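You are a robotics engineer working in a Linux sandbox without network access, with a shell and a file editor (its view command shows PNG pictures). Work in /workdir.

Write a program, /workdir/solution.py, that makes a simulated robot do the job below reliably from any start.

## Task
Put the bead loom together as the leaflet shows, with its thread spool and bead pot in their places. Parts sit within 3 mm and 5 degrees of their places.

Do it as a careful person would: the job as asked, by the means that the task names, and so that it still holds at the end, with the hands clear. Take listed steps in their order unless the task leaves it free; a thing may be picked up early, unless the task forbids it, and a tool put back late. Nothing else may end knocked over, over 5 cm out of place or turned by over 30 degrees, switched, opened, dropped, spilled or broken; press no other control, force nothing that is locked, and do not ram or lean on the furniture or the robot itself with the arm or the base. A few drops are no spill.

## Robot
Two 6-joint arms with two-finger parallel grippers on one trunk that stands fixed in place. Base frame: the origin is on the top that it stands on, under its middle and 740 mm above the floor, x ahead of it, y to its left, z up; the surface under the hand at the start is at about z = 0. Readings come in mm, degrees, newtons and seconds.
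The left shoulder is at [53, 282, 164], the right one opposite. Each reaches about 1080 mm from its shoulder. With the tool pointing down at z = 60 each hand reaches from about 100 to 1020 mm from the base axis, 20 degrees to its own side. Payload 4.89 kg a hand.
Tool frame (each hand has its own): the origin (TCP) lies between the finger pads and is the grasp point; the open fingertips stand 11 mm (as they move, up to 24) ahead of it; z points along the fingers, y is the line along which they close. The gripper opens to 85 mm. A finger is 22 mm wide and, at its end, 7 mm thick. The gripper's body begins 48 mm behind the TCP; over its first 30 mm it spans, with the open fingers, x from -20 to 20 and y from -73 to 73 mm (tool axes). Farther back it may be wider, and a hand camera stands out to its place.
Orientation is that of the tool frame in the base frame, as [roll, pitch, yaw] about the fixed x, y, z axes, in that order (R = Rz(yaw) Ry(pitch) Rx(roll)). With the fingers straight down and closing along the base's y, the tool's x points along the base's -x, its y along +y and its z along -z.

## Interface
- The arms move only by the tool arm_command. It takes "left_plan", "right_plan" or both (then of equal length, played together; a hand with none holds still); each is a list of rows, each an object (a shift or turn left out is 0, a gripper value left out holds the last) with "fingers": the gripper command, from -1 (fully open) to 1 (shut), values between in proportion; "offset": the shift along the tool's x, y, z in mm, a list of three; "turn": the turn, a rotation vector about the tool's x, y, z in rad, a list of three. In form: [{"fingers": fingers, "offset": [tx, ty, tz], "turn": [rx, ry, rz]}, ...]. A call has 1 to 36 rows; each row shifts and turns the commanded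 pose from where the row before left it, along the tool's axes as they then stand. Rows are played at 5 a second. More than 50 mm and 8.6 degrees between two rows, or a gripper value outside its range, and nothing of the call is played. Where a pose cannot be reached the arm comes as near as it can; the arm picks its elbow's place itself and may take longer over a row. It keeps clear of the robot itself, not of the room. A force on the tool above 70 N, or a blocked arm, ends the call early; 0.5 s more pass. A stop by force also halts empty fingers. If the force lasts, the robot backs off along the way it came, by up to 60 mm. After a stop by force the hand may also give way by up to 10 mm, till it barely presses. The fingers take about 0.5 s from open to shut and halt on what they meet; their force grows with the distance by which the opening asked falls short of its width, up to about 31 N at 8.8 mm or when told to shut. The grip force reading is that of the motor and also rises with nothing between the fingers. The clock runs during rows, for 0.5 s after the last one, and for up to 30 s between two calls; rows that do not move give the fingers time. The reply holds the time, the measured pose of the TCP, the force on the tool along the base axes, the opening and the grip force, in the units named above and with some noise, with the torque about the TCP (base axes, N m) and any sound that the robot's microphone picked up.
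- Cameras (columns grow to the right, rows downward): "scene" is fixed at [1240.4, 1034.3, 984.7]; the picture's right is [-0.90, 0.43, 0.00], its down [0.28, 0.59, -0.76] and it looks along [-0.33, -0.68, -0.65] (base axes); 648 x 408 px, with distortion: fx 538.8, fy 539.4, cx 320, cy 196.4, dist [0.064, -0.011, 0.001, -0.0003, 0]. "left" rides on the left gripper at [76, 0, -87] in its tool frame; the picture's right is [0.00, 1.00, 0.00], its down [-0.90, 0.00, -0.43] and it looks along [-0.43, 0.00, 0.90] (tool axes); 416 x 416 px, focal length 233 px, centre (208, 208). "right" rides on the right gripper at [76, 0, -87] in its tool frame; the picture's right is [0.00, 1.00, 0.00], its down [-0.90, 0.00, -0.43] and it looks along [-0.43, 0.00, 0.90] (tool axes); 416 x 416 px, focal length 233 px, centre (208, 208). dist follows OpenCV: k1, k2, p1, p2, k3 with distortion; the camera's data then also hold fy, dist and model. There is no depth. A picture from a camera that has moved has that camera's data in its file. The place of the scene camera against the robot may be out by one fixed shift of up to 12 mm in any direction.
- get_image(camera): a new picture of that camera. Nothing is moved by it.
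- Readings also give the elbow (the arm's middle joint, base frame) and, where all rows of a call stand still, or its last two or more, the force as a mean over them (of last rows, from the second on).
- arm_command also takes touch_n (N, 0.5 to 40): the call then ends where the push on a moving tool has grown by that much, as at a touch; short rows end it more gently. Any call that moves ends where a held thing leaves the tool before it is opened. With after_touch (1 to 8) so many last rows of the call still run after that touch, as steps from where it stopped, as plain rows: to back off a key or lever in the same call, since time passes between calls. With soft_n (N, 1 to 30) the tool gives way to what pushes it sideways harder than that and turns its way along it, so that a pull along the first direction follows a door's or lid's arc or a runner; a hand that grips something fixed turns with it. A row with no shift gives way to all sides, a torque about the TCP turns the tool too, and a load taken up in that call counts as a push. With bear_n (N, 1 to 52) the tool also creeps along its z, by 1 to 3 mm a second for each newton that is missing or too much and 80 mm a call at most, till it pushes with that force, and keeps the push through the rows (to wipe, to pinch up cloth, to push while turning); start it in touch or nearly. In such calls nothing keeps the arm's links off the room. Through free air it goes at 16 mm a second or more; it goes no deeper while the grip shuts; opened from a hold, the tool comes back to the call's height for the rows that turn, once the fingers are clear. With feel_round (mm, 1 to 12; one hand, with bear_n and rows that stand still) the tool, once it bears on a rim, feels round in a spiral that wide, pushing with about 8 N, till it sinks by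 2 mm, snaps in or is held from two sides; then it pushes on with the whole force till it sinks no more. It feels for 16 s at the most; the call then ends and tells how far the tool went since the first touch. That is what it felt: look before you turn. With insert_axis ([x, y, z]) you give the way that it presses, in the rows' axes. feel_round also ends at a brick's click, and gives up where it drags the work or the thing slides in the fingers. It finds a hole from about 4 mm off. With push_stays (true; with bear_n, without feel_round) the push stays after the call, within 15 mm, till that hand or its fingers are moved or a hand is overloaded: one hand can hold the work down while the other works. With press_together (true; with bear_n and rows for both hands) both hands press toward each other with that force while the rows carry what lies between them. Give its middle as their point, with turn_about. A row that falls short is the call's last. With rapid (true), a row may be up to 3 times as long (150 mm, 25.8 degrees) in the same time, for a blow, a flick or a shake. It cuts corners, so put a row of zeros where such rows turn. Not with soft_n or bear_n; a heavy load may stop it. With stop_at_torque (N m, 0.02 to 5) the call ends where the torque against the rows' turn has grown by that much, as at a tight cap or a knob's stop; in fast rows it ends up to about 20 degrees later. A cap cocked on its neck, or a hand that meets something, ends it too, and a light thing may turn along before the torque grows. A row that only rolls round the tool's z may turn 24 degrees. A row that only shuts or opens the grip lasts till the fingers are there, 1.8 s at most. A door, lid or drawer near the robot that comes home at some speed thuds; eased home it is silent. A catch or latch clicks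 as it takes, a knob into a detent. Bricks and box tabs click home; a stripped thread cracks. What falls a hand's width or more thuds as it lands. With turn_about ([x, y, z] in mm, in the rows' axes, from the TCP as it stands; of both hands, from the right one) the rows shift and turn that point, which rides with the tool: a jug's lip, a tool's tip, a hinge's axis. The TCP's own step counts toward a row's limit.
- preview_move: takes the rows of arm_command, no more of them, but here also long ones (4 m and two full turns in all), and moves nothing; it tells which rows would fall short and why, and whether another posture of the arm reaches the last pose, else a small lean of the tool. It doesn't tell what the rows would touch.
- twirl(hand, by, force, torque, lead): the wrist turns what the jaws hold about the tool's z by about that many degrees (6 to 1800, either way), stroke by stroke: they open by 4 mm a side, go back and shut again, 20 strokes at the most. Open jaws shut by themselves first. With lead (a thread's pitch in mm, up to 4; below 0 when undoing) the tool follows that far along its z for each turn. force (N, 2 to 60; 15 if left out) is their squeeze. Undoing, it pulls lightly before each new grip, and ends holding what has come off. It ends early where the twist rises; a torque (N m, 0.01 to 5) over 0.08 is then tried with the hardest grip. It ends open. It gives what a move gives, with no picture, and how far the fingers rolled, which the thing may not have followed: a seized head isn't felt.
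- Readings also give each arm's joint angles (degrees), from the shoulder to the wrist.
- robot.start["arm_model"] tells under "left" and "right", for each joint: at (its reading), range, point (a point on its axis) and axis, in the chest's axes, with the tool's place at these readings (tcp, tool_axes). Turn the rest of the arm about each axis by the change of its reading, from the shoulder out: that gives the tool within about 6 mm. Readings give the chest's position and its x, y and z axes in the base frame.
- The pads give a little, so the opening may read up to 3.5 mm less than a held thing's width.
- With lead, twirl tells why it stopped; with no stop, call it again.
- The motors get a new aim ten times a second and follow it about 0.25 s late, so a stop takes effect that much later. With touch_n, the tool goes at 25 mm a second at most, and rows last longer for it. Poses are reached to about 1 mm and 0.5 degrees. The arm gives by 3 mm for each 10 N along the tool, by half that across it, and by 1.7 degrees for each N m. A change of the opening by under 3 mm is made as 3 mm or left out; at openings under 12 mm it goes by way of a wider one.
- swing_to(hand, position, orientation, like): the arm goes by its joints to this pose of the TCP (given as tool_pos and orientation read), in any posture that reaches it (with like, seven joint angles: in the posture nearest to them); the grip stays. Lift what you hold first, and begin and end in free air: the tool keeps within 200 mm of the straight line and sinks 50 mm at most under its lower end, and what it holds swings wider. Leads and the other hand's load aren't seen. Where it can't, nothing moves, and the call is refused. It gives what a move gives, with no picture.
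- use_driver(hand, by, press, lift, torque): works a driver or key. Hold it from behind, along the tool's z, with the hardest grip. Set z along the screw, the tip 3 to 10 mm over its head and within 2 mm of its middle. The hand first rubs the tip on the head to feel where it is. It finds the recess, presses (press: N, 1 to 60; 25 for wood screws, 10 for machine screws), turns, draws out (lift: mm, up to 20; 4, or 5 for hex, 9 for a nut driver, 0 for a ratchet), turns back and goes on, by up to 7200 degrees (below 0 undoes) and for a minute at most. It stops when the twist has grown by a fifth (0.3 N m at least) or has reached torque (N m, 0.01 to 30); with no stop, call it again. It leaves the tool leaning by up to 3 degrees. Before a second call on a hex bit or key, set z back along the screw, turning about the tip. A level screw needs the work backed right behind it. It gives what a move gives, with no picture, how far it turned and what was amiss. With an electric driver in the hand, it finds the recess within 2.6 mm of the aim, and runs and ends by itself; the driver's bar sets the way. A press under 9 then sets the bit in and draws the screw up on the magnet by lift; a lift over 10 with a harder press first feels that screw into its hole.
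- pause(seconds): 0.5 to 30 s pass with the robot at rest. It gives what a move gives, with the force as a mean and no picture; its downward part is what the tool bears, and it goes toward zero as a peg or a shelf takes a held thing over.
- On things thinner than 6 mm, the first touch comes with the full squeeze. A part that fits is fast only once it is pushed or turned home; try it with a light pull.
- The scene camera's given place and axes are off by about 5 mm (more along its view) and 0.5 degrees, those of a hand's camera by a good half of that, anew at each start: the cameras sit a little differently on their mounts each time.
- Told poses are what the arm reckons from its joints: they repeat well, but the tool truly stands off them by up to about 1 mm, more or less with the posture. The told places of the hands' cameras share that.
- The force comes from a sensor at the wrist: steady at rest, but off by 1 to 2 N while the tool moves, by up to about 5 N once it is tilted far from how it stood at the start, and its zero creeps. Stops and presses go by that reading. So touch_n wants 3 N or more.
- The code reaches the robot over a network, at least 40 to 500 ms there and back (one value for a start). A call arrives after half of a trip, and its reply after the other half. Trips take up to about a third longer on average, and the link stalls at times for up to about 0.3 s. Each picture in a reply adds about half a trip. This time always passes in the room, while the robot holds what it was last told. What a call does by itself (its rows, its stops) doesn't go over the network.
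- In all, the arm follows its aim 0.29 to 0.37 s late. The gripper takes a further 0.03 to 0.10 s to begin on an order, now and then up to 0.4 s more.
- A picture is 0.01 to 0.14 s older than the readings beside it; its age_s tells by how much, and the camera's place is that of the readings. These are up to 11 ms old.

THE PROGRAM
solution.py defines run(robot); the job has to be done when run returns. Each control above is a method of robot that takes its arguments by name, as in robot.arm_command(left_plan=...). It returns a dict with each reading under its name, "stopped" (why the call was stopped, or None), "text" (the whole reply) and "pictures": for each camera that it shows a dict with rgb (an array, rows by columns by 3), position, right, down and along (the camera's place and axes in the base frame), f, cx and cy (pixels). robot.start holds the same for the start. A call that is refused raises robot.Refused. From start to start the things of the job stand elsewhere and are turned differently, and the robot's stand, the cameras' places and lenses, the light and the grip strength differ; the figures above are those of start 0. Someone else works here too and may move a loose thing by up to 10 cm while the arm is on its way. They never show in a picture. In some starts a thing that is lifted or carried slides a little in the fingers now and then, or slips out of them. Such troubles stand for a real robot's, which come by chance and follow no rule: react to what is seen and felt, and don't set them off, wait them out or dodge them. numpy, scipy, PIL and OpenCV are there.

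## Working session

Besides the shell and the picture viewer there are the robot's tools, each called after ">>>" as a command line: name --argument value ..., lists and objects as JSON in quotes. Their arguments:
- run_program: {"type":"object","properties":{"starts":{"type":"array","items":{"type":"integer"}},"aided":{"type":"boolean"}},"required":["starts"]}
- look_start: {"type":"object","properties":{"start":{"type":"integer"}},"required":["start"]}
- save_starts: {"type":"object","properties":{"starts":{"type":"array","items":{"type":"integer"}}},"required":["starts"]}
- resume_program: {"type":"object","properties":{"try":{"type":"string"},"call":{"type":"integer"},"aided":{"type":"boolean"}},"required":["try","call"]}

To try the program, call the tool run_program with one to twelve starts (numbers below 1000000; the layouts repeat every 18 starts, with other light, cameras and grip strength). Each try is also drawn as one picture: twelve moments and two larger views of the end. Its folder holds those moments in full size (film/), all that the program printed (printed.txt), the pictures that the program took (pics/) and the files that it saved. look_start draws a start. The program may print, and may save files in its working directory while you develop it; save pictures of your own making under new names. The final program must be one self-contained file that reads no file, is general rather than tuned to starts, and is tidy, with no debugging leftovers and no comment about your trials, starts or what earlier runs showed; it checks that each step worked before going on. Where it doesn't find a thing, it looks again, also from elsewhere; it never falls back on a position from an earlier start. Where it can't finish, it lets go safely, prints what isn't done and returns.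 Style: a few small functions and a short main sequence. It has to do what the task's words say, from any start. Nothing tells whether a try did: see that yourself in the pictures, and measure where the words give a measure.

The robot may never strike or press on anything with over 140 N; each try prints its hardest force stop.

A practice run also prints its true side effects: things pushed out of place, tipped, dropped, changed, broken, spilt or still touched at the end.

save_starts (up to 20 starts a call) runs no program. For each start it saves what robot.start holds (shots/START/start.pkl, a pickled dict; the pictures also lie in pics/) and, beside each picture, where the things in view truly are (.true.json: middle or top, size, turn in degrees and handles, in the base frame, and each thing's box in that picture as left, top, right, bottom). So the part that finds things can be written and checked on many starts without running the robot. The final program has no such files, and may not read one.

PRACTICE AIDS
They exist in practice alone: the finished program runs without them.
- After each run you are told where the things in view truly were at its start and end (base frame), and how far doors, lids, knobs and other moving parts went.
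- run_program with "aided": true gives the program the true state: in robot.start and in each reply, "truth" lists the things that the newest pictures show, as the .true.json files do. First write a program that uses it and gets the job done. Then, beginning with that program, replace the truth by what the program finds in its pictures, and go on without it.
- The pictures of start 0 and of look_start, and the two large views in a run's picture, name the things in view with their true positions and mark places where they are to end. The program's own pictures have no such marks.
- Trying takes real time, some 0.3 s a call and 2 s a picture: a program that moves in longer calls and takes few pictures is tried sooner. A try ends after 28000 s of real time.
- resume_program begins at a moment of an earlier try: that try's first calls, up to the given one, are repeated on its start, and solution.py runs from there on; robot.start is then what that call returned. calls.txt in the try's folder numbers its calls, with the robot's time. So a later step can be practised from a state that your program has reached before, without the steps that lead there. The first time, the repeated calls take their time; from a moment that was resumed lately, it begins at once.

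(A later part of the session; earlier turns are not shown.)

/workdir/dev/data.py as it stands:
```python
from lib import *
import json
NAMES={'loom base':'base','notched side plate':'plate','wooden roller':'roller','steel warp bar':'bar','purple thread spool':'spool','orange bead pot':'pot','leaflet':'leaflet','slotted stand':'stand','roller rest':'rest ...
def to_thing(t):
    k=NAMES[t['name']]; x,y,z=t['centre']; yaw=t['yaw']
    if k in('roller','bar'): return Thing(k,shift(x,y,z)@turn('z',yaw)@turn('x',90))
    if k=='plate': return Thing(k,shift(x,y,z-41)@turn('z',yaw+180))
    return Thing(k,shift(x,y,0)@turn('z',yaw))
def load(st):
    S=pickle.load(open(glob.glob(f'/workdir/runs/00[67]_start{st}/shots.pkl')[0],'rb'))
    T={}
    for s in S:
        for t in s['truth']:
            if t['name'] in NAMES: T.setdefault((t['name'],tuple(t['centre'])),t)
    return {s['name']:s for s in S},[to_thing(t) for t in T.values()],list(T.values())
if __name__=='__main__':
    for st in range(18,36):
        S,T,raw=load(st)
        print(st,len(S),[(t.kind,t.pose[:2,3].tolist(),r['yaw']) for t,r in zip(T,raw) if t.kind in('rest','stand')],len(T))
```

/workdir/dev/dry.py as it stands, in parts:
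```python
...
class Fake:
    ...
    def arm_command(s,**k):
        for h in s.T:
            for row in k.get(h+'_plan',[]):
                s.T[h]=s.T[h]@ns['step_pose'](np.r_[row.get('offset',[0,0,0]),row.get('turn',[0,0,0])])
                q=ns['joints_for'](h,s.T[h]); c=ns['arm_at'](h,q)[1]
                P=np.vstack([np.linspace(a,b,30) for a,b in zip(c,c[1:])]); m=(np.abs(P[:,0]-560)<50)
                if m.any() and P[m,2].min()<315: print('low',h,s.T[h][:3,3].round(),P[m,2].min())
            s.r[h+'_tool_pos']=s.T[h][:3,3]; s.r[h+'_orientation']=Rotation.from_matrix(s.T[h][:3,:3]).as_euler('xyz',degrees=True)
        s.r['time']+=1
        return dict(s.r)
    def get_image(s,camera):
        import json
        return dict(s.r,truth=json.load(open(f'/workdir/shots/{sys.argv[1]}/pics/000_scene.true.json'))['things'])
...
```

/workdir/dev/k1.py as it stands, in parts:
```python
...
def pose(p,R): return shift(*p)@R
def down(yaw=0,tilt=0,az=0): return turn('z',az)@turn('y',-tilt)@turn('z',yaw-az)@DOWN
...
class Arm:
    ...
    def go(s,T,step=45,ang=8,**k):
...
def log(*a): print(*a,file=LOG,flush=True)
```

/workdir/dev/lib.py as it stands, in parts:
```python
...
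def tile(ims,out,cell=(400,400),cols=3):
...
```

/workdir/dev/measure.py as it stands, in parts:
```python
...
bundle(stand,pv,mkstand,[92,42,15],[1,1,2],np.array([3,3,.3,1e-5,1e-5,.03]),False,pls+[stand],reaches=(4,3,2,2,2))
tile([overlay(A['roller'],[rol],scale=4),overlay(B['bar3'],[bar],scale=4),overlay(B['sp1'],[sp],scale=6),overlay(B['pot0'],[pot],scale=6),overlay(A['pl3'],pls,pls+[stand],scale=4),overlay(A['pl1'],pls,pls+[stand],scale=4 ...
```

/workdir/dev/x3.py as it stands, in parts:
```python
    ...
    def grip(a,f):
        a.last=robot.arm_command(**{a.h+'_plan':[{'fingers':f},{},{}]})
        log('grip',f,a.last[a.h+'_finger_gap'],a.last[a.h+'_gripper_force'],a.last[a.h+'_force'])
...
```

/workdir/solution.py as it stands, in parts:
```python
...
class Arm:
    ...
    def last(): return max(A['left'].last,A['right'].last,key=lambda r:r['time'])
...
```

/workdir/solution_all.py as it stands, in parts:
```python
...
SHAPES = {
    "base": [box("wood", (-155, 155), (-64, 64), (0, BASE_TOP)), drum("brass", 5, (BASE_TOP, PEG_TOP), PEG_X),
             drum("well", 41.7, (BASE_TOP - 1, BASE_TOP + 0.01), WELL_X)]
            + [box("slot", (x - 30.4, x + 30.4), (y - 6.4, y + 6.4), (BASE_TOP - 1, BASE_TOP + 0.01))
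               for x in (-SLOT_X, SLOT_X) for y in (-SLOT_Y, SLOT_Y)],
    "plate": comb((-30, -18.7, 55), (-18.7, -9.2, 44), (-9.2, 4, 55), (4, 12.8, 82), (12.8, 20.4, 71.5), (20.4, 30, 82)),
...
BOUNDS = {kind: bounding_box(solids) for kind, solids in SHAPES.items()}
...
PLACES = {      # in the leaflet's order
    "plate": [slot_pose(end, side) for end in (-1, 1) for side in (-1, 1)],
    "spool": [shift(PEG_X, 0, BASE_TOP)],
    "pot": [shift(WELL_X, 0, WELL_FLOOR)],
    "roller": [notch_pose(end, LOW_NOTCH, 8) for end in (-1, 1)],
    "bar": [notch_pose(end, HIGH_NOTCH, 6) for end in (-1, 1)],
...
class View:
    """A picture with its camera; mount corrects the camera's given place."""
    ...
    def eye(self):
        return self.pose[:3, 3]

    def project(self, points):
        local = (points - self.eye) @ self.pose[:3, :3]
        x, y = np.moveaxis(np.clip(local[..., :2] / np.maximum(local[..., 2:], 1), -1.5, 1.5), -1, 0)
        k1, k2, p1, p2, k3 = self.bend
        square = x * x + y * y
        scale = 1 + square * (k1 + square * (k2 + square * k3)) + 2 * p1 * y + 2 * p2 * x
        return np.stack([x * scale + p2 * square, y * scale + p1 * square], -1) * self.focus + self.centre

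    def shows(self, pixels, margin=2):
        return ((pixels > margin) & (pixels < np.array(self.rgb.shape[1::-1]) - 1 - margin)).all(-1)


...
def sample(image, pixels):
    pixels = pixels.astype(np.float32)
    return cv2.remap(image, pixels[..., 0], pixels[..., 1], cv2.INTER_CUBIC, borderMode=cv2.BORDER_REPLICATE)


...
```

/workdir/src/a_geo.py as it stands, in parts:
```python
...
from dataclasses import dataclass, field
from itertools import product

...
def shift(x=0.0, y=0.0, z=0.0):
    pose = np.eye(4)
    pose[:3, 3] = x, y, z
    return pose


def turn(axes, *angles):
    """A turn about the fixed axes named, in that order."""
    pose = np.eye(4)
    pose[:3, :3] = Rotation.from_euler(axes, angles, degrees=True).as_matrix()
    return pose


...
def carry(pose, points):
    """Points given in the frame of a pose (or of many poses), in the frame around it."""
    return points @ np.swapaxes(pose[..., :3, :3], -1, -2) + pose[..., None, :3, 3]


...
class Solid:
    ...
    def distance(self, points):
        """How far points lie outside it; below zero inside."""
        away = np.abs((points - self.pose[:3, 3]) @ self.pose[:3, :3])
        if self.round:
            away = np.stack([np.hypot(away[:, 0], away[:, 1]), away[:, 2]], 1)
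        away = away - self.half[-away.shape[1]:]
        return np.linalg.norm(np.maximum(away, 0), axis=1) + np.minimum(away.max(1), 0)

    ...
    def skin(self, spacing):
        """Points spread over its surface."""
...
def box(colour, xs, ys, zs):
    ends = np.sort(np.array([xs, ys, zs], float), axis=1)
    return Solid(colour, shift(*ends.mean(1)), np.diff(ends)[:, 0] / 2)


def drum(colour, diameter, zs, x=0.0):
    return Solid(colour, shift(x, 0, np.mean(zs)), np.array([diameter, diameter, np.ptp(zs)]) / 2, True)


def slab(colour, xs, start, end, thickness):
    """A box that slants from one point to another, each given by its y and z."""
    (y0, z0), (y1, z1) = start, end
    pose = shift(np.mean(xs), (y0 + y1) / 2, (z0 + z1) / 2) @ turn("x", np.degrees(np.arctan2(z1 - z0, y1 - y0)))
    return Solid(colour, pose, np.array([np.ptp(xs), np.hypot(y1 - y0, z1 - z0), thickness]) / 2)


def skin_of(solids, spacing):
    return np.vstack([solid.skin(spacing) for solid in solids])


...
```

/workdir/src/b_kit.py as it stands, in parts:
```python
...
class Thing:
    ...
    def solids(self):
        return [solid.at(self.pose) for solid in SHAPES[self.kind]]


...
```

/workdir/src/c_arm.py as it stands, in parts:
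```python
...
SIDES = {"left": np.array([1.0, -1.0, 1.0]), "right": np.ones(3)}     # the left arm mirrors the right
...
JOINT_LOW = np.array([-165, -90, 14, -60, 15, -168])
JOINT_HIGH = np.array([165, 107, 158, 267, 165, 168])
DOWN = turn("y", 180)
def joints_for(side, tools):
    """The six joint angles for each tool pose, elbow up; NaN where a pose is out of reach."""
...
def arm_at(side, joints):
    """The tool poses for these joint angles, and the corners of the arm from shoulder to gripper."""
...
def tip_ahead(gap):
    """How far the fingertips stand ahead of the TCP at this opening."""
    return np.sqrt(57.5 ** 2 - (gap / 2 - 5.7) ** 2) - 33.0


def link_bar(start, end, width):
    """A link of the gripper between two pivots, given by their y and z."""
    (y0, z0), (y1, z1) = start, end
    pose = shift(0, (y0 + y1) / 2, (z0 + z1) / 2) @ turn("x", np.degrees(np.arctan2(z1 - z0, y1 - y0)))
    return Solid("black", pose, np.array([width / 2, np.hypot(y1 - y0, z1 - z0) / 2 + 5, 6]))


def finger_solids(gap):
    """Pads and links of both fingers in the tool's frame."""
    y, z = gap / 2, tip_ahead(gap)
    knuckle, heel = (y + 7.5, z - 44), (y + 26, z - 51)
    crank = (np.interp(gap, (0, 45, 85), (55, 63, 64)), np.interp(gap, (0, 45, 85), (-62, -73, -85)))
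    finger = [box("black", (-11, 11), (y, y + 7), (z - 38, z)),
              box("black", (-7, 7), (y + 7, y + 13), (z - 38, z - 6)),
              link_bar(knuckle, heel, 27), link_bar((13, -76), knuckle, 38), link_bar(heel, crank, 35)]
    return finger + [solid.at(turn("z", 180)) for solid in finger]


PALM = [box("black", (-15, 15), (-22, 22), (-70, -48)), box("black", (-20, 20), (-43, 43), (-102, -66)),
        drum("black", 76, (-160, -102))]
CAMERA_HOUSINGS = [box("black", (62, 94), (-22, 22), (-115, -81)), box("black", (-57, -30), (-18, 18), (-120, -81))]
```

```bash
cd /workdir && python3 - <<'E'
p='/workdir/src/c_arm.py'; s=open(p).read()
a=s.index('def link_bar'); 
s=s[:a]+'''def finger_solids(gap):
    """Pads and links of both fingers in the tool's frame."""
    y, z = gap / 2, tip_ahead(gap)
    crank = (np.interp(gap, (0, 45, 85), (55, 63, 64)), np.interp(gap, (0, 45, 85), (-62, -73, -85)))
    finger = [box("black", (-11, 11), (y, y + 7), (z - 38, z)),
              box("black", (-7, 7), (y + 7, y + 13), (z - 38, z - 6)),
              slab("black", (-13.5, 13.5), (y + 3, z - 42), (y + 31, z - 53), 12),
              slab("black", (-19, 19), (11, -80), (y + 9, z - 40), 12),
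              slab("black", (-17.5, 17.5), (y + 23, z - 48), (crank[0] + 3, crank[1] - 3), 12)]
    return finger + [solid.at(turn("z", 180)) for solid in finger]


PALM = [box("black", (-15, 15), (-22, 22), (-70, -48)), box("black", (-20, 20), (-43, 43), (-102, -66)),
        drum("black", 76, (-160, -102))]
CAMERA_HOUSINGS = [box("black", (62, 94), (-22, 22), (-115, -81)), box("black", (-57, -30), (-18, 18), (-120, -81))]
'''
open(p,'w').write(s)
p='/workdir/src/a_geo.py'; s=open(p).read()
s=s.replace("from itertools import product","from functools import lru_cache\nfrom itertools import product")
open(p,'w').write(s)
E
cat > src/e_plan.py <<'E'


# ---------------------------------------------------------------- keeping clear

LINK_RADII = np.array([54, 60, 43, 42, 42, 42, 42, 42])       # from one corner of the arm to the next
LINK_BALLS = [(link, share) for link, count in enumerate((8, 4, 14, 4, 2, 4, 2, 4))
              for share in np.linspace(0, 1, count)]
BODY_SKIN = skin_of(PALM + CAMERA_HOUSINGS, 16)
TIGHT = np.array([0.8, 5.0, 10.0])       # the least clearance for the fingers, the hand's body and the arm
ROOMY = np.array([5.0, 20.0, 40.0])
IN_TRANSIT = np.array([25.0, 25.0, 30.0])


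@lru_cache(None)
def finger_skin(gap):
    return np.vstack([solid.skin(5 if index % 5 < 2 else 13) for index, solid in enumerate(finger_solids(gap))])


def distances(points, things, far=45.0):
    """How far points lie from the table and from these things; what is farther than far is not told apart."""
    flat = points.reshape(-1, 3)
    found = flat[:, 2].copy()
    for thing in things:
        bounds = BOUNDS[thing.kind].at(thing.pose)
        near = np.flatnonzero(np.abs((flat - bounds.pose[:3, 3]) @ bounds.pose[:3, 1]) < bounds.half[1] + far)
        near = near[bounds.distance(flat[near]) < np.minimum(found[near], far)]
        for solid in thing.solids() if len(near) else ():
            found[near] = np.minimum(found[near], solid.distance(flat[near]))
    return found.reshape(points.shape[:-1])


def arm_clearance(side, joints, things):
    corners = arm_at(side, joints)[1]
    link, share = map(np.array, zip(*LINK_BALLS))
    centres = corners[..., link, :] * (1 - share[:, None]) + corners[..., link + 1, :] * share[:, None]
    return (distances(centres, things, 105) - LINK_RADII[link]).min(-1)


def clearances(side, joints, gap, things, load=None):
    """The room left round the fingers (with the points of what they hold), the hand's body and the arm."""
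    tools = arm_at(side, joints)[0]
    fingers = finger_skin(round(gap)) if load is None else np.vstack([finger_skin(round(gap)), load])
    return np.stack([distances(carry(tools, skin), things, 26).min(-1) for skin in (fingers, BODY_SKIN)]
                    + [arm_clearance(side, joints, things)], -1)


def crowding(room_left, which=slice(None)):
    """What it costs to come this near to things."""
    lack = np.maximum(ROOMY[which] - room_left, 0) / (ROOMY - TIGHT)[which]
    return np.where(lack > 1, np.inf, 3 * lack ** 2)


def joint_line(start, end):
    return np.linspace(start, end, int(np.abs(end - start)[:5].max() / 1.2 + abs(end - start)[5] / 8) + 2)


def find_route(side, start, end, gap, things, load=None):
    """Joint angles to pass through from start to end without touching anything, or None."""
    needs = np.minimum(IN_TRANSIT, clearances(side, np.array([start, end]), gap, things, load) - 2)

    def is_free(a, b, need):
        line = joint_line(a, b)
        return (arm_clearance(side, line, things) > need[2]).all() and (
            clearances(side, line, gap, things, load) > need).all()

    if is_free(start, end, np.linspace(*needs, len(joint_line(start, end))).min(0)):
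        return [end]
    chance = np.random.default_rng(0)
    exits = [[], []]
    for attempt in range(150):
        for which, joints in enumerate((start, end)):
            rise = np.array([0, -1, 0, -1, 0, 0]) * (4 + 4 * (attempt % 8))
            via = joints + rise + chance.normal(size=6) * [4, 3, 10, 12, 8, 0] * min(attempt // 8, 6) / 3
            if (via < JOINT_LOW).any() or (via > JOINT_HIGH).any() or not is_free(joints, via, needs[which]):
                continue
            exits[which].append(via)
            for other in exits[1 - which][::-1][:4]:
                if is_free(via, other, IN_TRANSIT):
                    return [via, other][::1 - 2 * which] + [end]
    return None


# ---------------------------------------------------------------- choosing grips

BACK_OFF = 55.0


@dataclass
class Grip:
    tool: np.ndarray       # the tool's pose in the part's frame
    width: float
    opening: float
    cost: float


def grip_at(frame, pad, width, opening, cost):
    """A grip with the tool turned as frame is, and the point pad (from the fingertips) at frame's origin."""
    return Grip(frame @ shift(0, 0, pad - tip_ahead(width)), width, opening, cost)


def plate_grips():
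    grips = []
    for flip, tilt in product((0, 180), range(-90, 91, 10)):
        lean = turn("y", tilt) @ turn("z", flip) @ DOWN
        for x, z, cost in ((8, 48, 0), (0, 42, 0.2), (15, 55, 0.3), (0, 34, 0.5), (16, 63, 1), (-14, 36, 1)):
            grips += [grip_at(shift(x, 0, z) @ lean, 11, 12, opening, cost + extra)
                      for opening, extra in ((26, 0), (20, 0.7))]
        for z, y in product((44, 28), (0, 4 * np.sign(tilt))):
            grips.append(grip_at(shift(0, y, z) @ turn("z", -90) @ lean, 9, 60, 74, 2.5))
    return grips


def rod_grips(diameter):
    grips = []
    for roll, along, depth in product(range(-40, 41, 10), (0, -14, 14), (3, 4, 5, 7, 10)):
        slant = np.radians(abs(roll))
        frame = shift(0, 0, along) @ turn("y", 90 + roll)
        pad = (depth - 11 * np.sin(slant)) / np.cos(slant)
        cost = 16 / depth ** 1.3 + abs(along) / 20 + 4 * slant ** 2
        grips += [grip_at(frame, pad, diameter, diameter + spare, cost + extra) for spare, extra in ((14, 0), (7, 1))]
    return grips


def drum_grips(diameter, heights):
    return [grip_at(shift(0, 0, z) @ turn("y", tilt) @ DOWN, 10, diameter, diameter + spare, cost + extra)
            for (z, cost), tilt, (spare, extra) in product(heights, range(-60, 61, 10), ((16, 0), (8, 1)))]


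def spins(step):
    return [turn("z", angle) for angle in np.arange(0, 360, step)]


GRIPS = {"plate": plate_grips(), "roller": rod_grips(22), "bar": rod_grips(12),
         "spool": drum_grips(32, ((22, 0), (30, 0.5))), "pot": drum_grips(40, ((26, 0), (31, 0.5)))}
ROD_SYMMETRIES = np.array([spin @ turn("x", flip) for spin in spins(5) for flip in (0, 180)])
SYMMETRIES = {"plate": np.eye(4)[None], "roller": ROD_SYMMETRIES, "bar": ROD_SYMMETRIES,
              "spool": np.array(spins(15)), "pot": np.array(spins(15))}


@dataclass
class Transfer:
    """How one arm moves a part: the grip, and the part's pose where it is taken and where it is set down."""
    side: str
    grip: Grip
    source: np.ndarray
    target: np.ndarray
    cost: float


class GripCosts:
    """What each grip costs at one pose of a part, for each way that the part can be turned into itself."""

    def __init__(self, side, kind, pose, things, rise):
        self.side, self.kind, self.things, self.grips = side, kind, things, GRIPS[kind]
        self.poses = pose @ SYMMETRIES[kind]
        tools = self.poses[None] @ np.array([grip.tool for grip in self.grips])[:, None]
        stations = np.stack([tools, tools @ shift(0, 0, -BACK_OFF), shift(0, 0, rise) @ tools], 2)
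        self.joints = joints_for(side, stations)
        tilt = np.degrees(np.arccos(np.clip(-tools[..., 2, 2], -1, 1)))
        stretch = np.maximum(30 - self.joints[..., 2].min(-1), 0) / 16
        self.costs = np.where(np.isfinite(stretch) & (tilt < 75), (tilt / 28) ** 2 + stretch ** 2, np.inf)
        self.known = np.isinf(self.costs)

    def work_out(self, totals):
        """Adds the cost of crowding for the most promising grips that lack it."""
        batch = [np.unravel_index(at, totals.shape) for at in np.argsort(np.where(self.known, np.inf, totals), None)[:150]]
        for opening in {self.grips[at[0]].opening for at in batch}:
            at = tuple(np.array([at for at in batch if self.grips[at[0]].opening == opening]).T)
            at = tuple(index[~self.known[at]] for index in at)
            if len(at[0]):
                room_left = clearances(self.side, self.joints[at], opening, self.things).min(1)
                self.costs[at] += crowding(room_left).sum(-1) + self.hits_itself(at, opening)
                self.known[at] = True

    def hits_itself(self, at, opening):
        tools = np.array([self.grips[index].tool for index in at[0]])
        points = carry(tools, np.vstack([finger_skin(opening), BODY_SKIN])).reshape(-1, 3)
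        nearest = np.min([solid.distance(points) for solid in SHAPES[self.kind]], 0).reshape(len(tools), -1).min(1)
        return np.where(nearest < 2, np.inf, 0)


def plan_transfer(side, part, target, things, limit=np.inf):
    """The cheapest way for one arm to take a part to the target with one grip, or None."""
    others = [thing for thing in things if thing is not part]
    ends = [GripCosts(side, part.kind, pose, others, RISE[part.kind]) for pose in (part.pose, target)]
    own = np.array([grip.cost for grip in GRIPS[part.kind]])
    while True:
        floors = own + sum(end.costs.min(1) for end in ends)
        best = floors.argmin()
        if not floors[best] < limit:
            return None
        ways = [end.costs[best].argmin() for end in ends]
        open_ends = [end for end, way in zip(ends, ways) if not end.known[best, way]]
        if not open_ends:
            return Transfer(side, GRIPS[part.kind][best], *[end.poses[way] for end, way in zip(ends, ways)], floors[best])
        for end in open_ends:
            with np.errstate(invalid="ignore"):
                end.work_out(np.nan_to_num(end.costs + (floors - end.costs.min(1))[:, None], nan=np.inf, posinf=np.inf))


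RISE = {"plate": 35.0, "spool": 45.0, "pot": 30.0, "roller": 40.0, "bar": 40.0}
E
cat > dev/f1.py <<'E'
import sys,time; sys.path.insert(0,'/workdir/dev')
from data import *
np.set_printoptions(precision=1,suppress=True,linewidth=170)
def tilt(T): return np.degrees(np.arccos(-T[2,2]))
for st in map(int,sys.argv[1:]):
    S,T,raw=load(st)
    base=[t for t in T if t.kind=='base'][0]
    out=[];t0=time.time()
    for kind,places in PLACES.items():
        parts=[t for t in T if t.kind==kind]; places=list(places)
        while places:
            best=None
            for p in parts:
                for i,pl in enumerate(places):
                    for side in SIDES:
                        tr=plan_transfer(side,p,base.pose@pl,T,best[0].cost if best else np.inf)
                        if tr: best=(tr,p,i)
            if not best:
                out.append(f'{kind}:NONE{[p.pose[:2,3].tolist() for p in parts]}')
                for p,pl in zip(parts,places): p.pose=base.pose@pl
                break
            tr,p,i=best
            a,b=tr.source@tr.grip.tool,tr.target@tr.grip.tool
            out.append(f'{kind[:3]}{tr.side[0]}{tr.cost:.1f}({tilt(a):.0f},{tilt(b):.0f}{"E" if tr.grip.width==60 else ""})')
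            p.pose=base.pose@places.pop(i); parts.remove(p)
    print(st,f'{time.time()-t0:.0f}s',' '.join(out),flush=True)
E
cd dev && (timeout 550 python3 f1.py 18 19 20 21 22 23 24 25 26 > /tmp/o1 2>&1 & timeout 550 python3 f1.py 27 28 29 30 31 32 33 34 35 > /tmp/o2 2>&1; wait); cat /tmp/o1 /tmp/o2
```

```text
18 298s plar0.3(0,0) plar0.3(0,0) plar0.4(0,0) plate:NONE[[785.0, -269.0]] spool:NONE[[999.0, -105.0]] potr2.3(20,20) rolr1.7(10,10) roller:NONE[[971.0, 188.0]] barl4.1(0,0) barl7.3(10,18)
27 541s plar0.3(0,0) plar0.6(10,10) plar1.1(10,10) plate:NONE[[831.0, -224.0]] spor0.4(10,10) pot:NONE[[970.0, -24.0]] roll1.1(5,0) roller:NONE[[984.0, 99.0]] barl5.6(0,0) bar:NONE[[719.0, 292.0]]
```

```bash
cd /workdir/dev && cat > f2.py <<'E'
import sys,time; sys.path.insert(0,'/workdir/dev')
from data import *
np.set_printoptions(precision=1,suppress=True,linewidth=170)
print(len(finger_skin(26)),len(BODY_SKIN))
# for each thing: best arm clearance over tool orientations with TCP at the thing
for st in range(18,36):
    S,T,raw=load(st)
    L=[t for t in T if t.kind=='leaflet']
    base=[t for t in T if t.kind=='base'][0]
    items=[(t.kind,t.pose[:3,3]+[0,0,{'plate':55,'spool':30,'pot':35}.get(t.kind,18)]) for t in T if t.kind in PLACES]
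    items+=[('>'+k,(base.pose@p)[:3,3]+[0,0,{'plate':55,'spool':30,'pot':35}.get(k,18)]) for k in PLACES for p in PLACES[k]]
    out=[]
    tl=np.arange(0,61,5);az=np.arange(0,360,15)
    R=np.array([[turn('z',a)@turn('y',-t)@DOWN for a in az] for t in tl])
    for k,p in items:
        res=[]
        for side in SIDES:
            tools=shift(*p)@R
            import lib
            lo,hi=lib.JOINT_LOW.copy(),lib.JOINT_HIGH.copy()
            lib.JOINT_LOW[5]=-200;lib.JOINT_HIGH[5]=200
            q=joints_for(side,tools)
            lib.JOINT_LOW[:]=lo;lib.JOINT_HIGH[:]=hi
            ok=np.isfinite(q).all(-1)
            c=np.full(ok.shape,-99.);c[ok]=arm_clearance(side,q[ok],L)
            m=c.max(1); g=np.flatnonzero(m>12)
            res.append((tl[g[0]] if len(g) else 99,-m.max(),side[0],az[c[g[0]].argmax()] if len(g) else -1))
        r=min(res)
        if r[0]>5: out.append(f'{k[:4]}({p[0]:.0f},{p[1]:.0f}){r[2]} t{r[0]} az{r[3]} max{-r[1]:.0f};')
    print(st,' '.join(out))
E
python3 f2.py
```

```text
692 346
18 roll(971,188)l t35 az285 max53; spoo(999,-105)r t99 az-1 max-12; pot(711,85)r t15 az180 max37;
19 roll(1028,185)l t45 az300 max35; bar(915,81)l t99 az-1 max-9; pot(722,256)l t15 az180 max86;
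20 roll(1016,76)l t99 az-1 max-30; bar(682,211)l t25 az180 max26; roll(722,72)r t15 az165 max35; pot(746,256)l t10 az165 max59; >pla(922,-97)r t10 az30 max34;
21 plat(980,-391)r t10 az0 max54; roll(997,-39)r t99 az-1 max-30; bar(911,202)l t20 az270 max64; roll(747,311)l t10 az180 max97;
22 bar(894,182)l t99 az-1 max10; spoo(1023,-231)r t99 az-1 max-12; pot(747,198)l t10 az180 max37; >pla(917,97)l t10 az330 max14; >spo(875,21)r t10 az30 max34;
23 roll(984,34)l t99 az-1 max-31; bar(991,285)l t99 az-1 max12;
24 roll(979,-69)r t99 az-1 max-3; bar(752,262)l t10 az180 max96; roll(1001,51)l t99 az-1 max11; >pla(897,25)r t15 az30 max29;
25 roll(975,31)l t99 az-1 max6; bar(930,124)l t30 az270 max60; roll(726,80)r t10 az195 max42; >pla(878,22)r t10 az30 max43;
26 bar(712,374)l t20 az210 max67; >pla(1011,6)l t99 az-1 max-30; >pla(1005,-78)r t99 az-1 max-3; >spo(932,-31)r t20 az30 max35; >rol(1022,-37)l t99 az-1 max-34; >bar(991,-35)r t45 az30 max13;
27 roll(984,99)l t99 az-1 max-30; bar(719,292)l t20 az180 max67; spoo(728,35)r t10 az150 max49; pot(970,-24)r t99 az-1 max-11;
28 roll(943,179)l t35 az285 max51; pot(704,184)l t15 az180 max56; >pla(931,77)l t99 az-1 max5; >pla(992,19)l t99 az-1 max-30; >spo(910,-8)r t20 az30 max39; >rol(971,58)l t99 az-1 max-14; >bar(950,36)r t35 az30 max20;
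29 roll(739,220)l t10 az180 max88; roll(989,37)l t99 az-1 max9; spoo(996,-215)r t25 az15 max19;
30 plat(947,-194)r t10 az15 max56; bar(742,262)l t15 az180 max31; roll(996,139)l t99 az-1 max-30; pot(743,322)l t10 az180 max59;
31 bar(721,334)l t15 az195 max83; roll(722,176)l t15 az180 max33; spoo(982,-246)r t20 az15 max36; pot(923,51)r t99 az-1 max3; >pla(970,-131)r t20 az15 max39; >pla(967,-47)r t30 az30 max20; >rol(983,-89)r t30 az15 max27; >bar(952,-90)r t20 az15 max55;
32 roll(955,265)l t99 az-1 max7; roll(957,316)l t40 az285 max39; bar(765,297)l t10 az180 max48; spoo(992,-375)r t15 az0 max76; pot(740,468)l t10 az180 max107; >pla(969,91)l t99 az-1 max-12; >pla(941,12)r t99 az-1 max8; >rol(968,47)l t99 az-1 max-15; >bar(939,57)l t15 az330 max20;
33 roll(926,178)l t10 az300 max101; >pla(889,38)l t10 az315 max14; >pla(949,-21)r t30 az45 max14; >rol(929,19)r t25 az30 max18; >bar(907,-3)r t15 az30 max48;
34 roll(930,236)l t10 az300 max41; bar(689,266)l t25 az180 max53; spoo(961,-52)r t99 az-1 max9; pot(995,122)l t99 az-1 max-29; >pla(714,102)r t10 az195 max60;
35 bar(948,344)l t10 az300 max89; >pla(966,117)l t99 az-1 max-5; >pla(966,-107)r t99 az-1 max12; >spo(924,41)l t99 az-1 max-6; >pot(924,-31)r t99 az-1 max10; >bar(924,100)l t10 az330 max35; >bar(924,-90)r t10 az30 max48;
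```

```bash
cd /workdir && cat > dev/x5.py <<'E'
def run(robot):
    A={h:Arm(robot,h) for h in('left','right')}
    R,L=A['right'],A['left']
    def tell(cam,what):
        r=robot.get_image(camera=cam)
        log(what,[(t['name'],t['centre'],t['yaw'],t['tilt']) for t in r['truth'] if t['name'] in('leaflet','loom base')])
    for h,a in A.items():
        T=a.T.copy();T[2,3]=430;a.go(T)
    tell('scene','start')
    # gentle fingertip push on the base
    L.last=robot.arm_command(left_plan=[{'fingers':1},{},{},{}])
    L.go(pose([780,-15,330],down(0)))
    L.go(pose([790,-15,34],down(0)))
    for i in range(8):
        T=L.T.copy();T[0,3]+=3;L.go(T);log(L.last['left_force'])
        if np.linalg.norm(L.last['left_force'])>25: break
    L.go(pose([780,-15,34],down(0)))
    L.go(pose([780,-15,330],down(0)))
    tell('scene','base pushed')
    # gentle fingertip push on the top of the collar leaflet
    L.go(pose([700,235,330],down(0)))
    L.go(pose([632,235,270],down(0)))
    for i in range(8):
        T=L.T.copy();T[0,3]-=3;L.go(T);log(L.last['left_force'])
        if np.linalg.norm(L.last['left_force'])>15: break
    tell('scene','leaflet pushed')
    L.go(pose([660,235,270],down(0)))
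    L.go(pose([660,235,430],down(0)))
    L.go(pose([480,450,430],down(0)))
    tell('scene','leaflet left')
    # lower the forearm towards the loom leaflet
    lf=Thing('leaflet',shift(537,-260,0)@turn('z',106))
    R.go(pose([800,-200,400],down(0)))
    for z in (300,200,150,130,120,110,100,90,80,70,60):
        T=pose([1023,-160,z],down(0,40,15))
        log('clear',z,arm_clearance('right',joints_for('right',T),[lf]))
        R.go(T,step=20);log(R.last['right_force'])
        if z<=130: tell('scene','z %d'%z)
        if R.last['stopped']: break
    R.go(pose([1023,-160,300],down(0,40,15)))
    tell('scene','end')
E
cat src/*.py dev/k1.py dev/x5.py > solution.py; python3 -c "
import sys; sys.path.insert(0,'dev')
from lib import *
exec(open('dev/k1.py').read().replace('LOG=open','LOG=None#'))
lf=Thing('leaflet',shift(537,-260,0)@turn('z',106))
for z in (300,200,150,130,120,110,100,90,80,70,60):
    T=pose([1023,-160,z],down(0,40,15));q=joints_for('right',T);print(z,q.round(),arm_clearance('right',q,[lf]))
"
```

```text
300 [  6.  59.  25. 124.  84.   8.] 110.0
200 [  6.  60.  39. 138.  84.   8.] 56.938867203803994
150 [  6.  62.  42. 144.  84.   8.] 35.80545338193383
130 [  6.  63.  43. 146.  84.   8.] 26.295517996547247
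120 [  6.  63.  44. 147.  84.   8.] 21.39208399744605
110 [  6.  64.  44. 148.  84.   8.] 16.416942571013465
100 [  6.  64.  44. 148.  84.   8.] 11.398603219562688
90 [  6.  65.  45. 149.  84.   8.] 6.3764999401059725
80 [  6.  66.  45. 150.  84.   8.] 1.4074874435610951
70 [  6.  66.  45. 151.  84.   8.] -3.4234196252682523
60 [  6.  67.  45. 152.  84.   8.] -7.985552189934474
```

```bash
cd /workdir && sed -i 's/\[1023,-160,/[1023,-115,/g; s/for z in (300,200,150,130,120,110,100,90,80,70,60)/for z in (300,220,180,160,150,140,130,120,110,100,90,80)/; s/if z<=130: tell/if z in (130,110,100,90,80): tell/' dev/x5.py && cat src/*.py dev/k1.py dev/x5.py > solution.py; python3 -c "
import sys; sys.path.insert(0,'dev')
from lib import *
exec(open('dev/k1.py').read().replace('LOG=open','LOG=None#'))
lf=Thing('leaflet',shift(537,-260,0)@turn('z',106))
for z in (300,220,180,160,150,140,130,120,110,100,90,80):
    T=pose([1023,-115,z],down(0,40,15));q=joints_for('right',T);print(z,q.round(),arm_clearance('right',q,[lf]))
"
```

```text
300 [  9.  64.  16. 119.  86.  10.] 39.98917053215439
220 [  9.  62.  31. 133.  86.  10.] 49.58240673242919
180 [  9.  63.  35. 138.  86.  10.] 36.1432009216296
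160 [  9.  64.  36. 140.  86.  10.] 28.411713825294726
150 [  9.  64.  37. 141.  86.  10.] 24.374780925522785
140 [  9.  65.  38. 142.  86.  10.] 20.260105096367305
130 [  9.  65.  38. 143.  86.  10.] 16.101466743152557
120 [  9.  66.  39. 144.  86.  10.] 11.941162329445895
110 [  9.  66.  39. 145.  86.  10.] 7.834022008166507
100 [  9.  67.  39. 146.  86.  10.] 3.8529403520283907
90 [  9.  68.  40. 147.  86.  10.] 0.05262673882849356
80 [  9.  68.  40. 148.  86.  10.] -5.228937079446261
```

>>> run_program --starts '[4]' --aided true

```text
start 4: the program crashed; ended at 6 s after 4 calls; force stops 0; side effects: none; picture: runs/008_start4/film.png
truly, at the start (base frame, mm): loom base middle [875.0, -15.0, 26.0], turned -90.0 degrees; notched side plate middle [934.0, -385.0, 46.0], turned 18.0 degrees; notched side plate middle [920.0, -341.0, 46.0], turned 18.0 degrees; notched side plate middle [906.0, -297.0, 46.0], turned 18.0 degrees; notched side plate middle [892.0, -254.0, 46.0], turned 18.0 degrees; wooden roller middle [794.0, 337.0, 11.0], turned 78.0 degrees; steel warp bar middle [894.0, 182.0, 6.0], turned -90.0 degrees; wooden roller middle [793.0, 267.0, 11.0], turned -82.0 degrees; steel warp bar middle [868.0, 440.0, 6.0], turned -73.0 degrees; purple thread spool middle [1023.0, -231.0, 19.0], turned 141.0 degrees; orange bead pot middle [747.0, 198.0, 18.0], turned 24.0 degrees; leaflet middle [537.0, -260.0, 133.0], turned 106.0 degrees; leaflet middle [554.0, 235.0, 133.0], turned -90.0 degrees; blue gemstone middle [308.0, 217.0, 13.0], turned -90.0 degrees; slotted stand middle [913.0, -319.0, 8.0], turned 108.0 degrees; green gemstone middle [250.0, 216.0, 12.0], turned -90.0 degrees
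truly, at the end (base frame, mm): loom base middle [875.0, -15.0, 26.0], turned -90.0 degrees; notched side plate middle [934.0, -385.0, 46.0], turned 18.0 degrees; notched side plate middle [920.0, -341.0, 46.0], turned 18.0 degrees; notched side plate middle [906.0, -297.0, 46.0], turned 18.0 degrees; notched side plate middle [892.0, -254.0, 46.0], turned 18.0 degrees; wooden roller middle [794.0, 337.0, 11.0], turned 78.0 degrees; steel warp bar middle [894.0, 182.0, 6.0], turned -90.0 degrees; wooden roller middle [793.0, 267.0, 11.0], turned -82.0 degrees; steel warp bar middle [868.0, 440.0, 6.0], turned -73.0 degrees; purple thread spool middle [1023.0, -231.0, 19.0], turned 141.0 degrees; orange bead pot middle [747.0, 198.0, 18.0], turned 24.0 degrees; leaflet middle [554.0, 235.0, 133.0], turned -90.0 degrees; leaflet middle [537.0, -260.0, 133.0], turned 106.0 degrees
Traceback (most recent call last):
  File "solution.py", line 667, in run
    L.go(pose([780,-15,330],down(0)))
    ~~~~^^^^^^^^^^^^^^^^^^^^^^^^^^^^^
  File "solution.py", line 640, in go
    assert np.isfinite(q1).all(),T
           ~~~~~~~~~~~~~~~~~~~^^
AssertionError: [[-1.0000000e+00  0.0000000e+00  1.2246468e-16  7.8000000e+02]
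 [ 0.0000000e+00  1.0000000e+00  0.0000000e+00 -1.5000000e+01]
 [-1.2246468e-16  0.0000000e+00 -1.0000000e+00  3.3000000e+02]
 [ 0.0000000e+00  0.0000000e+00  0.0000000e+00  1.0000000e+00]]
```

```bash
cd /workdir && python3 - <<'E'
s=open('dev/x5.py').read()
s=s.replace("L.go(pose([780,-15,330],down(0)))","L.go(pose([760,40,250],down(0)))")
s=s.replace("    L.go(pose([760,40,250],down(0)))\n    L.go(pose([790,-15,34]","    L.go(pose([720,150,380],down(0)))\n    L.go(pose([760,40,250],down(0)))\n    L.go(pose([790,-15,34]")
s=s.replace("    L.go(pose([700,235,330],down(0)))","    L.go(pose([720,150,380],down(0)))\n    L.go(pose([700,235,330],down(0)))")
s=s.replace("[1023,-115,","[1023,-60,").replace("down(0,40,15)","down(0,48,18)").replace("(300,220,180,160,150,140,130,120,110,100,90,80)","(280,220,180,160,150,140,130,120,110,100,90,80)").replace("-60,300]","-60,280]").replace("(130,110,100,90,80)","(160,140,120,100,80)")
s=s.replace("R.go(pose([800,-200,400],down(0)))","R.go(pose([750,-200,400],down(0)))")
open('dev/x5.py','w').write(s)
s=open('dev/dry.py').read()
s=s.replace("        s.r['time']+=1","        s.r['time']+=1; s.r['stopped']=None")
open('dev/dry.py','w').write(s)
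E
cat src/*.py dev/k1.py dev/x5.py > solution.py; python3 dev/dry.py 4 | tail -20; grep clear log.txt
```

```text
low right [1023.  -60.  130.] 280.38354841536676
low right [1023.  -60.  130.] 280.38354841536676
low right [1023.  -60.  130.] 280.38354841536676
low right [1023.  -60.  120.] 273.7815809250779
low right [1023.  -60.  120.] 273.7815809250779
low right [1023.  -60.  120.] 273.7815809250779
low right [1023.  -60.  110.] 267.05454080129687
low right [1023.  -60.  110.] 267.05454080129687
low right [1023.  -60.  110.] 267.05454080129687
low right [1023.  -60.  100.] 260.20385688229265
low right [1023.  -60.  100.] 260.20385688229265
low right [1023.  -60.  100.] 260.20385688229265
low right [1023.  -60.   90.] 253.23059614392702
low right [1023.  -60.   90.] 253.23059614392702
low right [1023.  -60.   90.] 253.23059614392702
low right [1023.  -60.   80.] 246.13548925421918
low right [1023.  -60.   80.] 246.13548925421918
low right [1023.  -60.   80.] 246.13548925421918
low right [1028.  -59.  119.] 269.05215282808376
low right [1030.  -58.  159.] 292.09779327648965
clear 280 49.408114183870495
clear 220 35.789892381778984
clear 180 21.089276297284513
clear 160 13.39619183434435
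clear 150 9.04750045694417
clear 140 4.302239139942358
clear 130 -0.5895748580530693
clear 120 -5.604771984263259
clear 110 -10.708123812766573
clear 100 -15.839448331753108
clear 90 -20.88302259303151
clear 80 -25.588727771798666
```

>>> run_program --starts '[4]' --aided true

```text
start 4: the program ran to its end; ended at 68 s after 48 calls; force stops 0; side effects: none; picture: runs/009_start4/film.png
truly, at the start (base frame, mm): loom base middle [875.0, -15.0, 26.0], turned -90.0 degrees; notched side plate middle [934.0, -385.0, 46.0], turned 18.0 degrees; notched side plate middle [920.0, -341.0, 46.0], turned 18.0 degrees; notched side plate middle [906.0, -297.0, 46.0], turned 18.0 degrees; notched side plate middle [892.0, -254.0, 46.0], turned 18.0 degrees; wooden roller middle [794.0, 337.0, 11.0], turned 78.0 degrees; steel warp bar middle [894.0, 182.0, 6.0], turned -90.0 degrees; wooden roller middle [793.0, 267.0, 11.0], turned -82.0 degrees; steel warp bar middle [868.0, 440.0, 6.0], turned -73.0 degrees; purple thread spool middle [1023.0, -231.0, 19.0], turned 141.0 degrees; orange bead pot middle [747.0, 198.0, 18.0], turned 24.0 degrees; leaflet middle [537.0, -260.0, 133.0], turned 106.0 degrees; leaflet middle [554.0, 235.0, 133.0], turned -90.0 degrees; blue gemstone middle [308.0, 217.0, 13.0], turned -90.0 degrees; slotted stand middle [913.0, -319.0, 8.0], turned 108.0 degrees; green gemstone middle [250.0, 216.0, 12.0], turned -90.0 degrees
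truly, at the end (base frame, mm): loom base middle [889.0, -15.0, 26.0], turned -90.0 degrees; notched side plate middle [934.0, -385.0, 46.0], turned 18.0 degrees; notched side plate middle [920.0, -341.0, 46.0], turned 18.0 degrees; notched side plate middle [906.0, -297.0, 46.0], turned 18.0 degrees; notched side plate middle [892.0, -254.0, 46.0], turned 18.0 degrees; wooden roller middle [794.0, 337.0, 11.0], turned 78.0 degrees; steel warp bar middle [894.0, 182.0, 6.0], turned -90.0 degrees; wooden roller middle [793.0, 267.0, 11.0], turned -82.0 degrees; steel warp bar middle [868.0, 440.0, 6.0], turned -73.0 degrees; purple thread spool middle [1023.0, -231.0, 19.0], turned 141.0 degrees; orange bead pot middle [747.0, 198.0, 18.0], turned 24.0 degrees; slotted stand middle [913.0, -319.0, 8.0], turned 108.0 degrees; leaflet middle [553.0, 235.0, 133.0], turned -90.0 degrees
```

```bash
cd /workdir && cut -c1-220 runs/009_start4/log.txt
```

```text
left t 1.5 err [-0.8  0.1 -0.5] [-0.  0. -0.] stop None
right t 3.4 err [-0.3  0.4 -0.3] [ 0.  0. -0.] stop None
start [('loom base', [875.0, -15.0, 26.0], -90.0, 0), ('leaflet', [554.0, 235.0, 133.0], -90.0, 0), ('leaflet', [537.0, -260.0, 133.0], 106.0, 0)]
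left t 7.7 err [-0.3  0.  -0.2] [ 0.  -0.1  0.1] stop None
left t 9.6 err [-0.2  0.5  0. ] [ 0.  -0.1 -0. ] stop None
left t 11.9 err [-0.6  1.  -0.4] [ 0.  -0.1  0.1] stop None
left t 13.2 err [-0.4  0.5  0. ] [ 0.  -0.1  0.1] stop None
[0.4, -0.1, -0.2]
left t 14.5 err [-0.5  0.8 -0.2] [ 0.  -0.1  0.1] stop None
[-0.1, -0.1, 0.0]
left t 15.8 err [-0.2  0.4 -0.1] [ 0.  -0.1  0.1] stop None
[0.6, 0.0, 0.0]
left t 17.1 err [-1.5  0.9  0. ] [-0.   0.1  0.1] stop None
[-3.6, -0.7, 1.1]
left t 18.4 err [-1.1  0.4  0.5] [ 0.  0. -0.] stop None
[-4.3, 0.1, 1.9]
left t 19.7 err [-0.9  0.4  0. ] [0.  0.  0.1] stop None
[-3.6, -0.2, 0.8]
left t 21.0 err [-1.6  0.6  0.3] [ 0.   0.1 -0. ] stop None
[-4.0, 0.5, 1.6]
left t 22.3 err [-0.5  0.9  0.6] [ 0.  0. -0.] stop None
[-3.8, -0.4, 1.0]
left t 23.6 err [-0.3  1.  -0.4] [ 0.  -0.1  0.1] stop None
left t 25.9 err [-0.4  0.6 -0.4] [ 0.  -0.1  0. ] stop None
base pushed [('loom base', [889.0, -15.0, 26.0], -90.0, 0), ('leaflet', [554.0, 235.0, 133.0], -90.0, 0), ('leaflet', [537.0, -260.0, 133.0], 106.0, 0)]
left t 27.9 err [-0.3  0.5 -0.2] [ 0.  -0.1  0. ] stop None
left t 29.6 err [-0.7  0.  -0.1] [ 0.  -0.1  0.1] stop None
left t 31.3 err [-0.7  0.4  0.3] [ 0.  -0.1  0.1] stop None
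left t 32.6 err [-0.3  0.1  0.3] [ 0.  -0.1  0.1] stop None
[0.9, 0.0, -0.5]
left t 33.9 err [-0.7  0.5  0.1] [ 0.  -0.1  0.1] stop None
[0.9, -0.3, -0.3]
left t 35.2 err [-0.5  0.2 -0.1] [ 0.  -0.1  0.1] stop None
[0.5, 0.1, 0.7]
left t 36.5 err [-0.1 -0.1  0.1] [ 0.  -0.1  0.1] stop None
[1.4, 0.3, 0.0]
left t 37.8 err [0.  0.6 0.2] [ 0.  -0.1  0. ] stop None
[1.9, 0.2, 0.1]
left t 39.1 err [-0.8  0.1  0.1] [ 0.  -0.1  0.1] stop None
[2.2, 0.3, -0.4]
left t 40.4 err [-0.6 -0.2  0.2] [ 0.  -0.1  0.1] stop None
[1.5, 0.9, -0.1]
left t 41.7 err [-0.5  0.2  0.6] [ 0.  -0.1  0.1] stop None
[1.3, 0.5, 0.2]
leaflet pushed [('loom base', [889.0, -15.0, 26.0], -90.0, 0), ('leaflet', [547.0, 235.0, 137.0], -90.0, 3), ('leaflet', [537.0, -260.0, 133.0], 106.0, 0)]
left t 43.3 err [-1.   0.5 -0.1] [ 0.  -0.1  0.1] stop None
left t 45.2 err [-0.7  0.1  0. ] [ 0.  -0.1  0.1] stop None
left t 47.9 err [-0.7 -0.2 -0.1] [0. 0. 0.] stop None
leaflet left [('loom base', [889.0, -15.0, 26.0], -90.0, 0), ('leaflet', [537.0, -260.0, 133.0], 106.0, 0), ('leaflet', [553.0, 235.0, 133.0], -90.0, 0)]
right t 50.1 err [ 0.1  0.7 -0.1] [-0.1  0.1  0.1] stop None
clear 280 49.408114183870495
right t 55.6 err [ 0.  -0.1  0.7] [-0.06 -0.03 -0.01] stop None
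[-4.2, -0.9, 0.3]
clear 220 35.789892381778984
right t 57.5 err [0.6 0.4 0.7] [-0.06 -0.03 -0.01] stop None
[-4.2, -0.7, 0.8]
clear 180 21.089276297284513
right t 59.2 err [0.2 0.4 0.8] [-0.06 -0.03 -0.01] stop None
[-4.2, -0.5, 0.7]
clear 160 13.39619183434435
right t 60.7 err [0.2 0.4 2. ] [-0.16 -0.12 -0.04] stop None
[-4.3, -0.9, 0.9]
z 160 [('loom base', [889.0, -15.0, 26.0], -90.0, 0), ('leaflet', [553.0, 235.0, 133.0], -90.0, 0)]
clear 150 9.04750045694417
right t 62.1 err [0.3 0.1 4.4] [-0.16 -0.21 -0.07] stop None
[-4.1, -0.9, 0.6]
clear 140 4.302239139942358
right t 63.4 err [0.7 0.1 6.9] [-0.09 -0.43 -0.07] stop None
[-3.9, -0.9, 0.8]
z 140 [('loom base', [889.0, -15.0, 26.0], -90.0, 0), ('leaflet', [553.0, 235.0, 133.0], -90.0, 0)]
clear 130 -0.5895748580530693
right t 64.8 err [ 0.5 -0.1 10.3] [-0.12 -0.54 -0.04] stop None
[-4.5, -0.8, 0.8]
clear 120 -5.604771984263259
right t 65.9 err [ 1.6 -0.1 21.6] [-0.24 -1.13 -0.17] stop stopped in row 3 (right hand): the arm was blocked (forearm on something outside); the commanded pose is now the measured one
[-4.3, -0.9, 0.4]
z 120 [('loom base', [889.0, -15.0, 26.0], -90.0, 0), ('leaflet', [553.0, 235.0, 133.0], -90.0, 0)]
right t 67.9 err [-1.7 -0.9 20.5] [-0.24 -1.13 -0.17] stop None
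end [('loom base', [889.0, -15.0, 26.0], -90.0, 0), ('leaflet', [553.0, 235.0, 133.0], -90.0, 0)]
```

View /workdir/runs/009_start4/film.png

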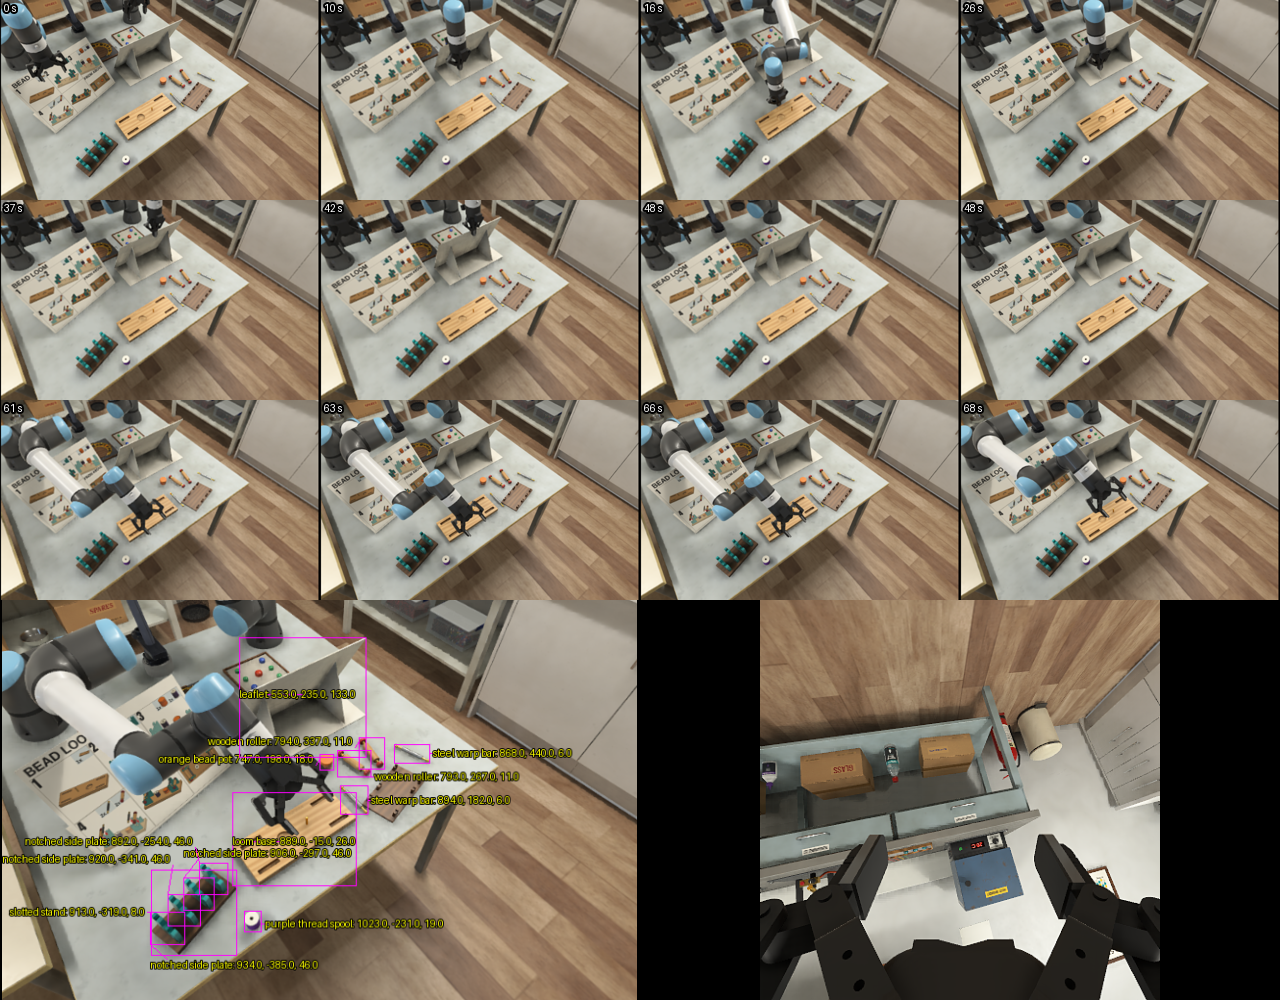

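```bash
cd /workdir/dev && cat > /tmp/q.py <<'E'
import sys; sys.path.insert(0,'/workdir/dev')
from data import *
ims=[]
for st in (18,23,24,34):
    S,T,raw=load(st)
    v=View(S['scene']['pic'])
    xs=np.arange(-300,1200,2.5);ys=np.arange(900,-1000,-2.5)
    X,Y=np.meshgrid(xs,ys,indexing='ij'); X=X[::-1]
    P=np.stack([X,Y,0*X],-1)
    px=v.project(P); im=np.clip(sample(v.rgb,px),0,255).astype('u1')*v.shows(px)[...,None]
    im=im[:,:,::-1].copy()
    f=lambda x,y:(int((900-y)/2.5),int((1200-x)/2.5))
    for x in range(-200,1200,200): cv2.line(im,f(x,900),f(x,-1000),(0,0,255),1); cv2.putText(im,str(x),f(x+5,890),0,.4,(255,255,255))
    for y in range(-800,900,200): cv2.line(im,f(-300,y),f(1200,y),(0,0,255),1); cv2.putText(im,str(y),f(1160,y),0,.4,(255,255,255))
    for t in T:
        if t.kind=='leaflet':
            c=carry(t.pose,np.array([[-210,-96,0],[210,-96,0],[210,96,0],[-210,96,0.]]))
            cv2.polylines(im,[np.array([f(*p[:2]) for p in c])],True,(0,255,0),1)
    ims.append(im)
tile(ims,'/workdir/v/a.png',(760,600),2)
E
python3 /tmp/q.py
```

```text
(no output)
```

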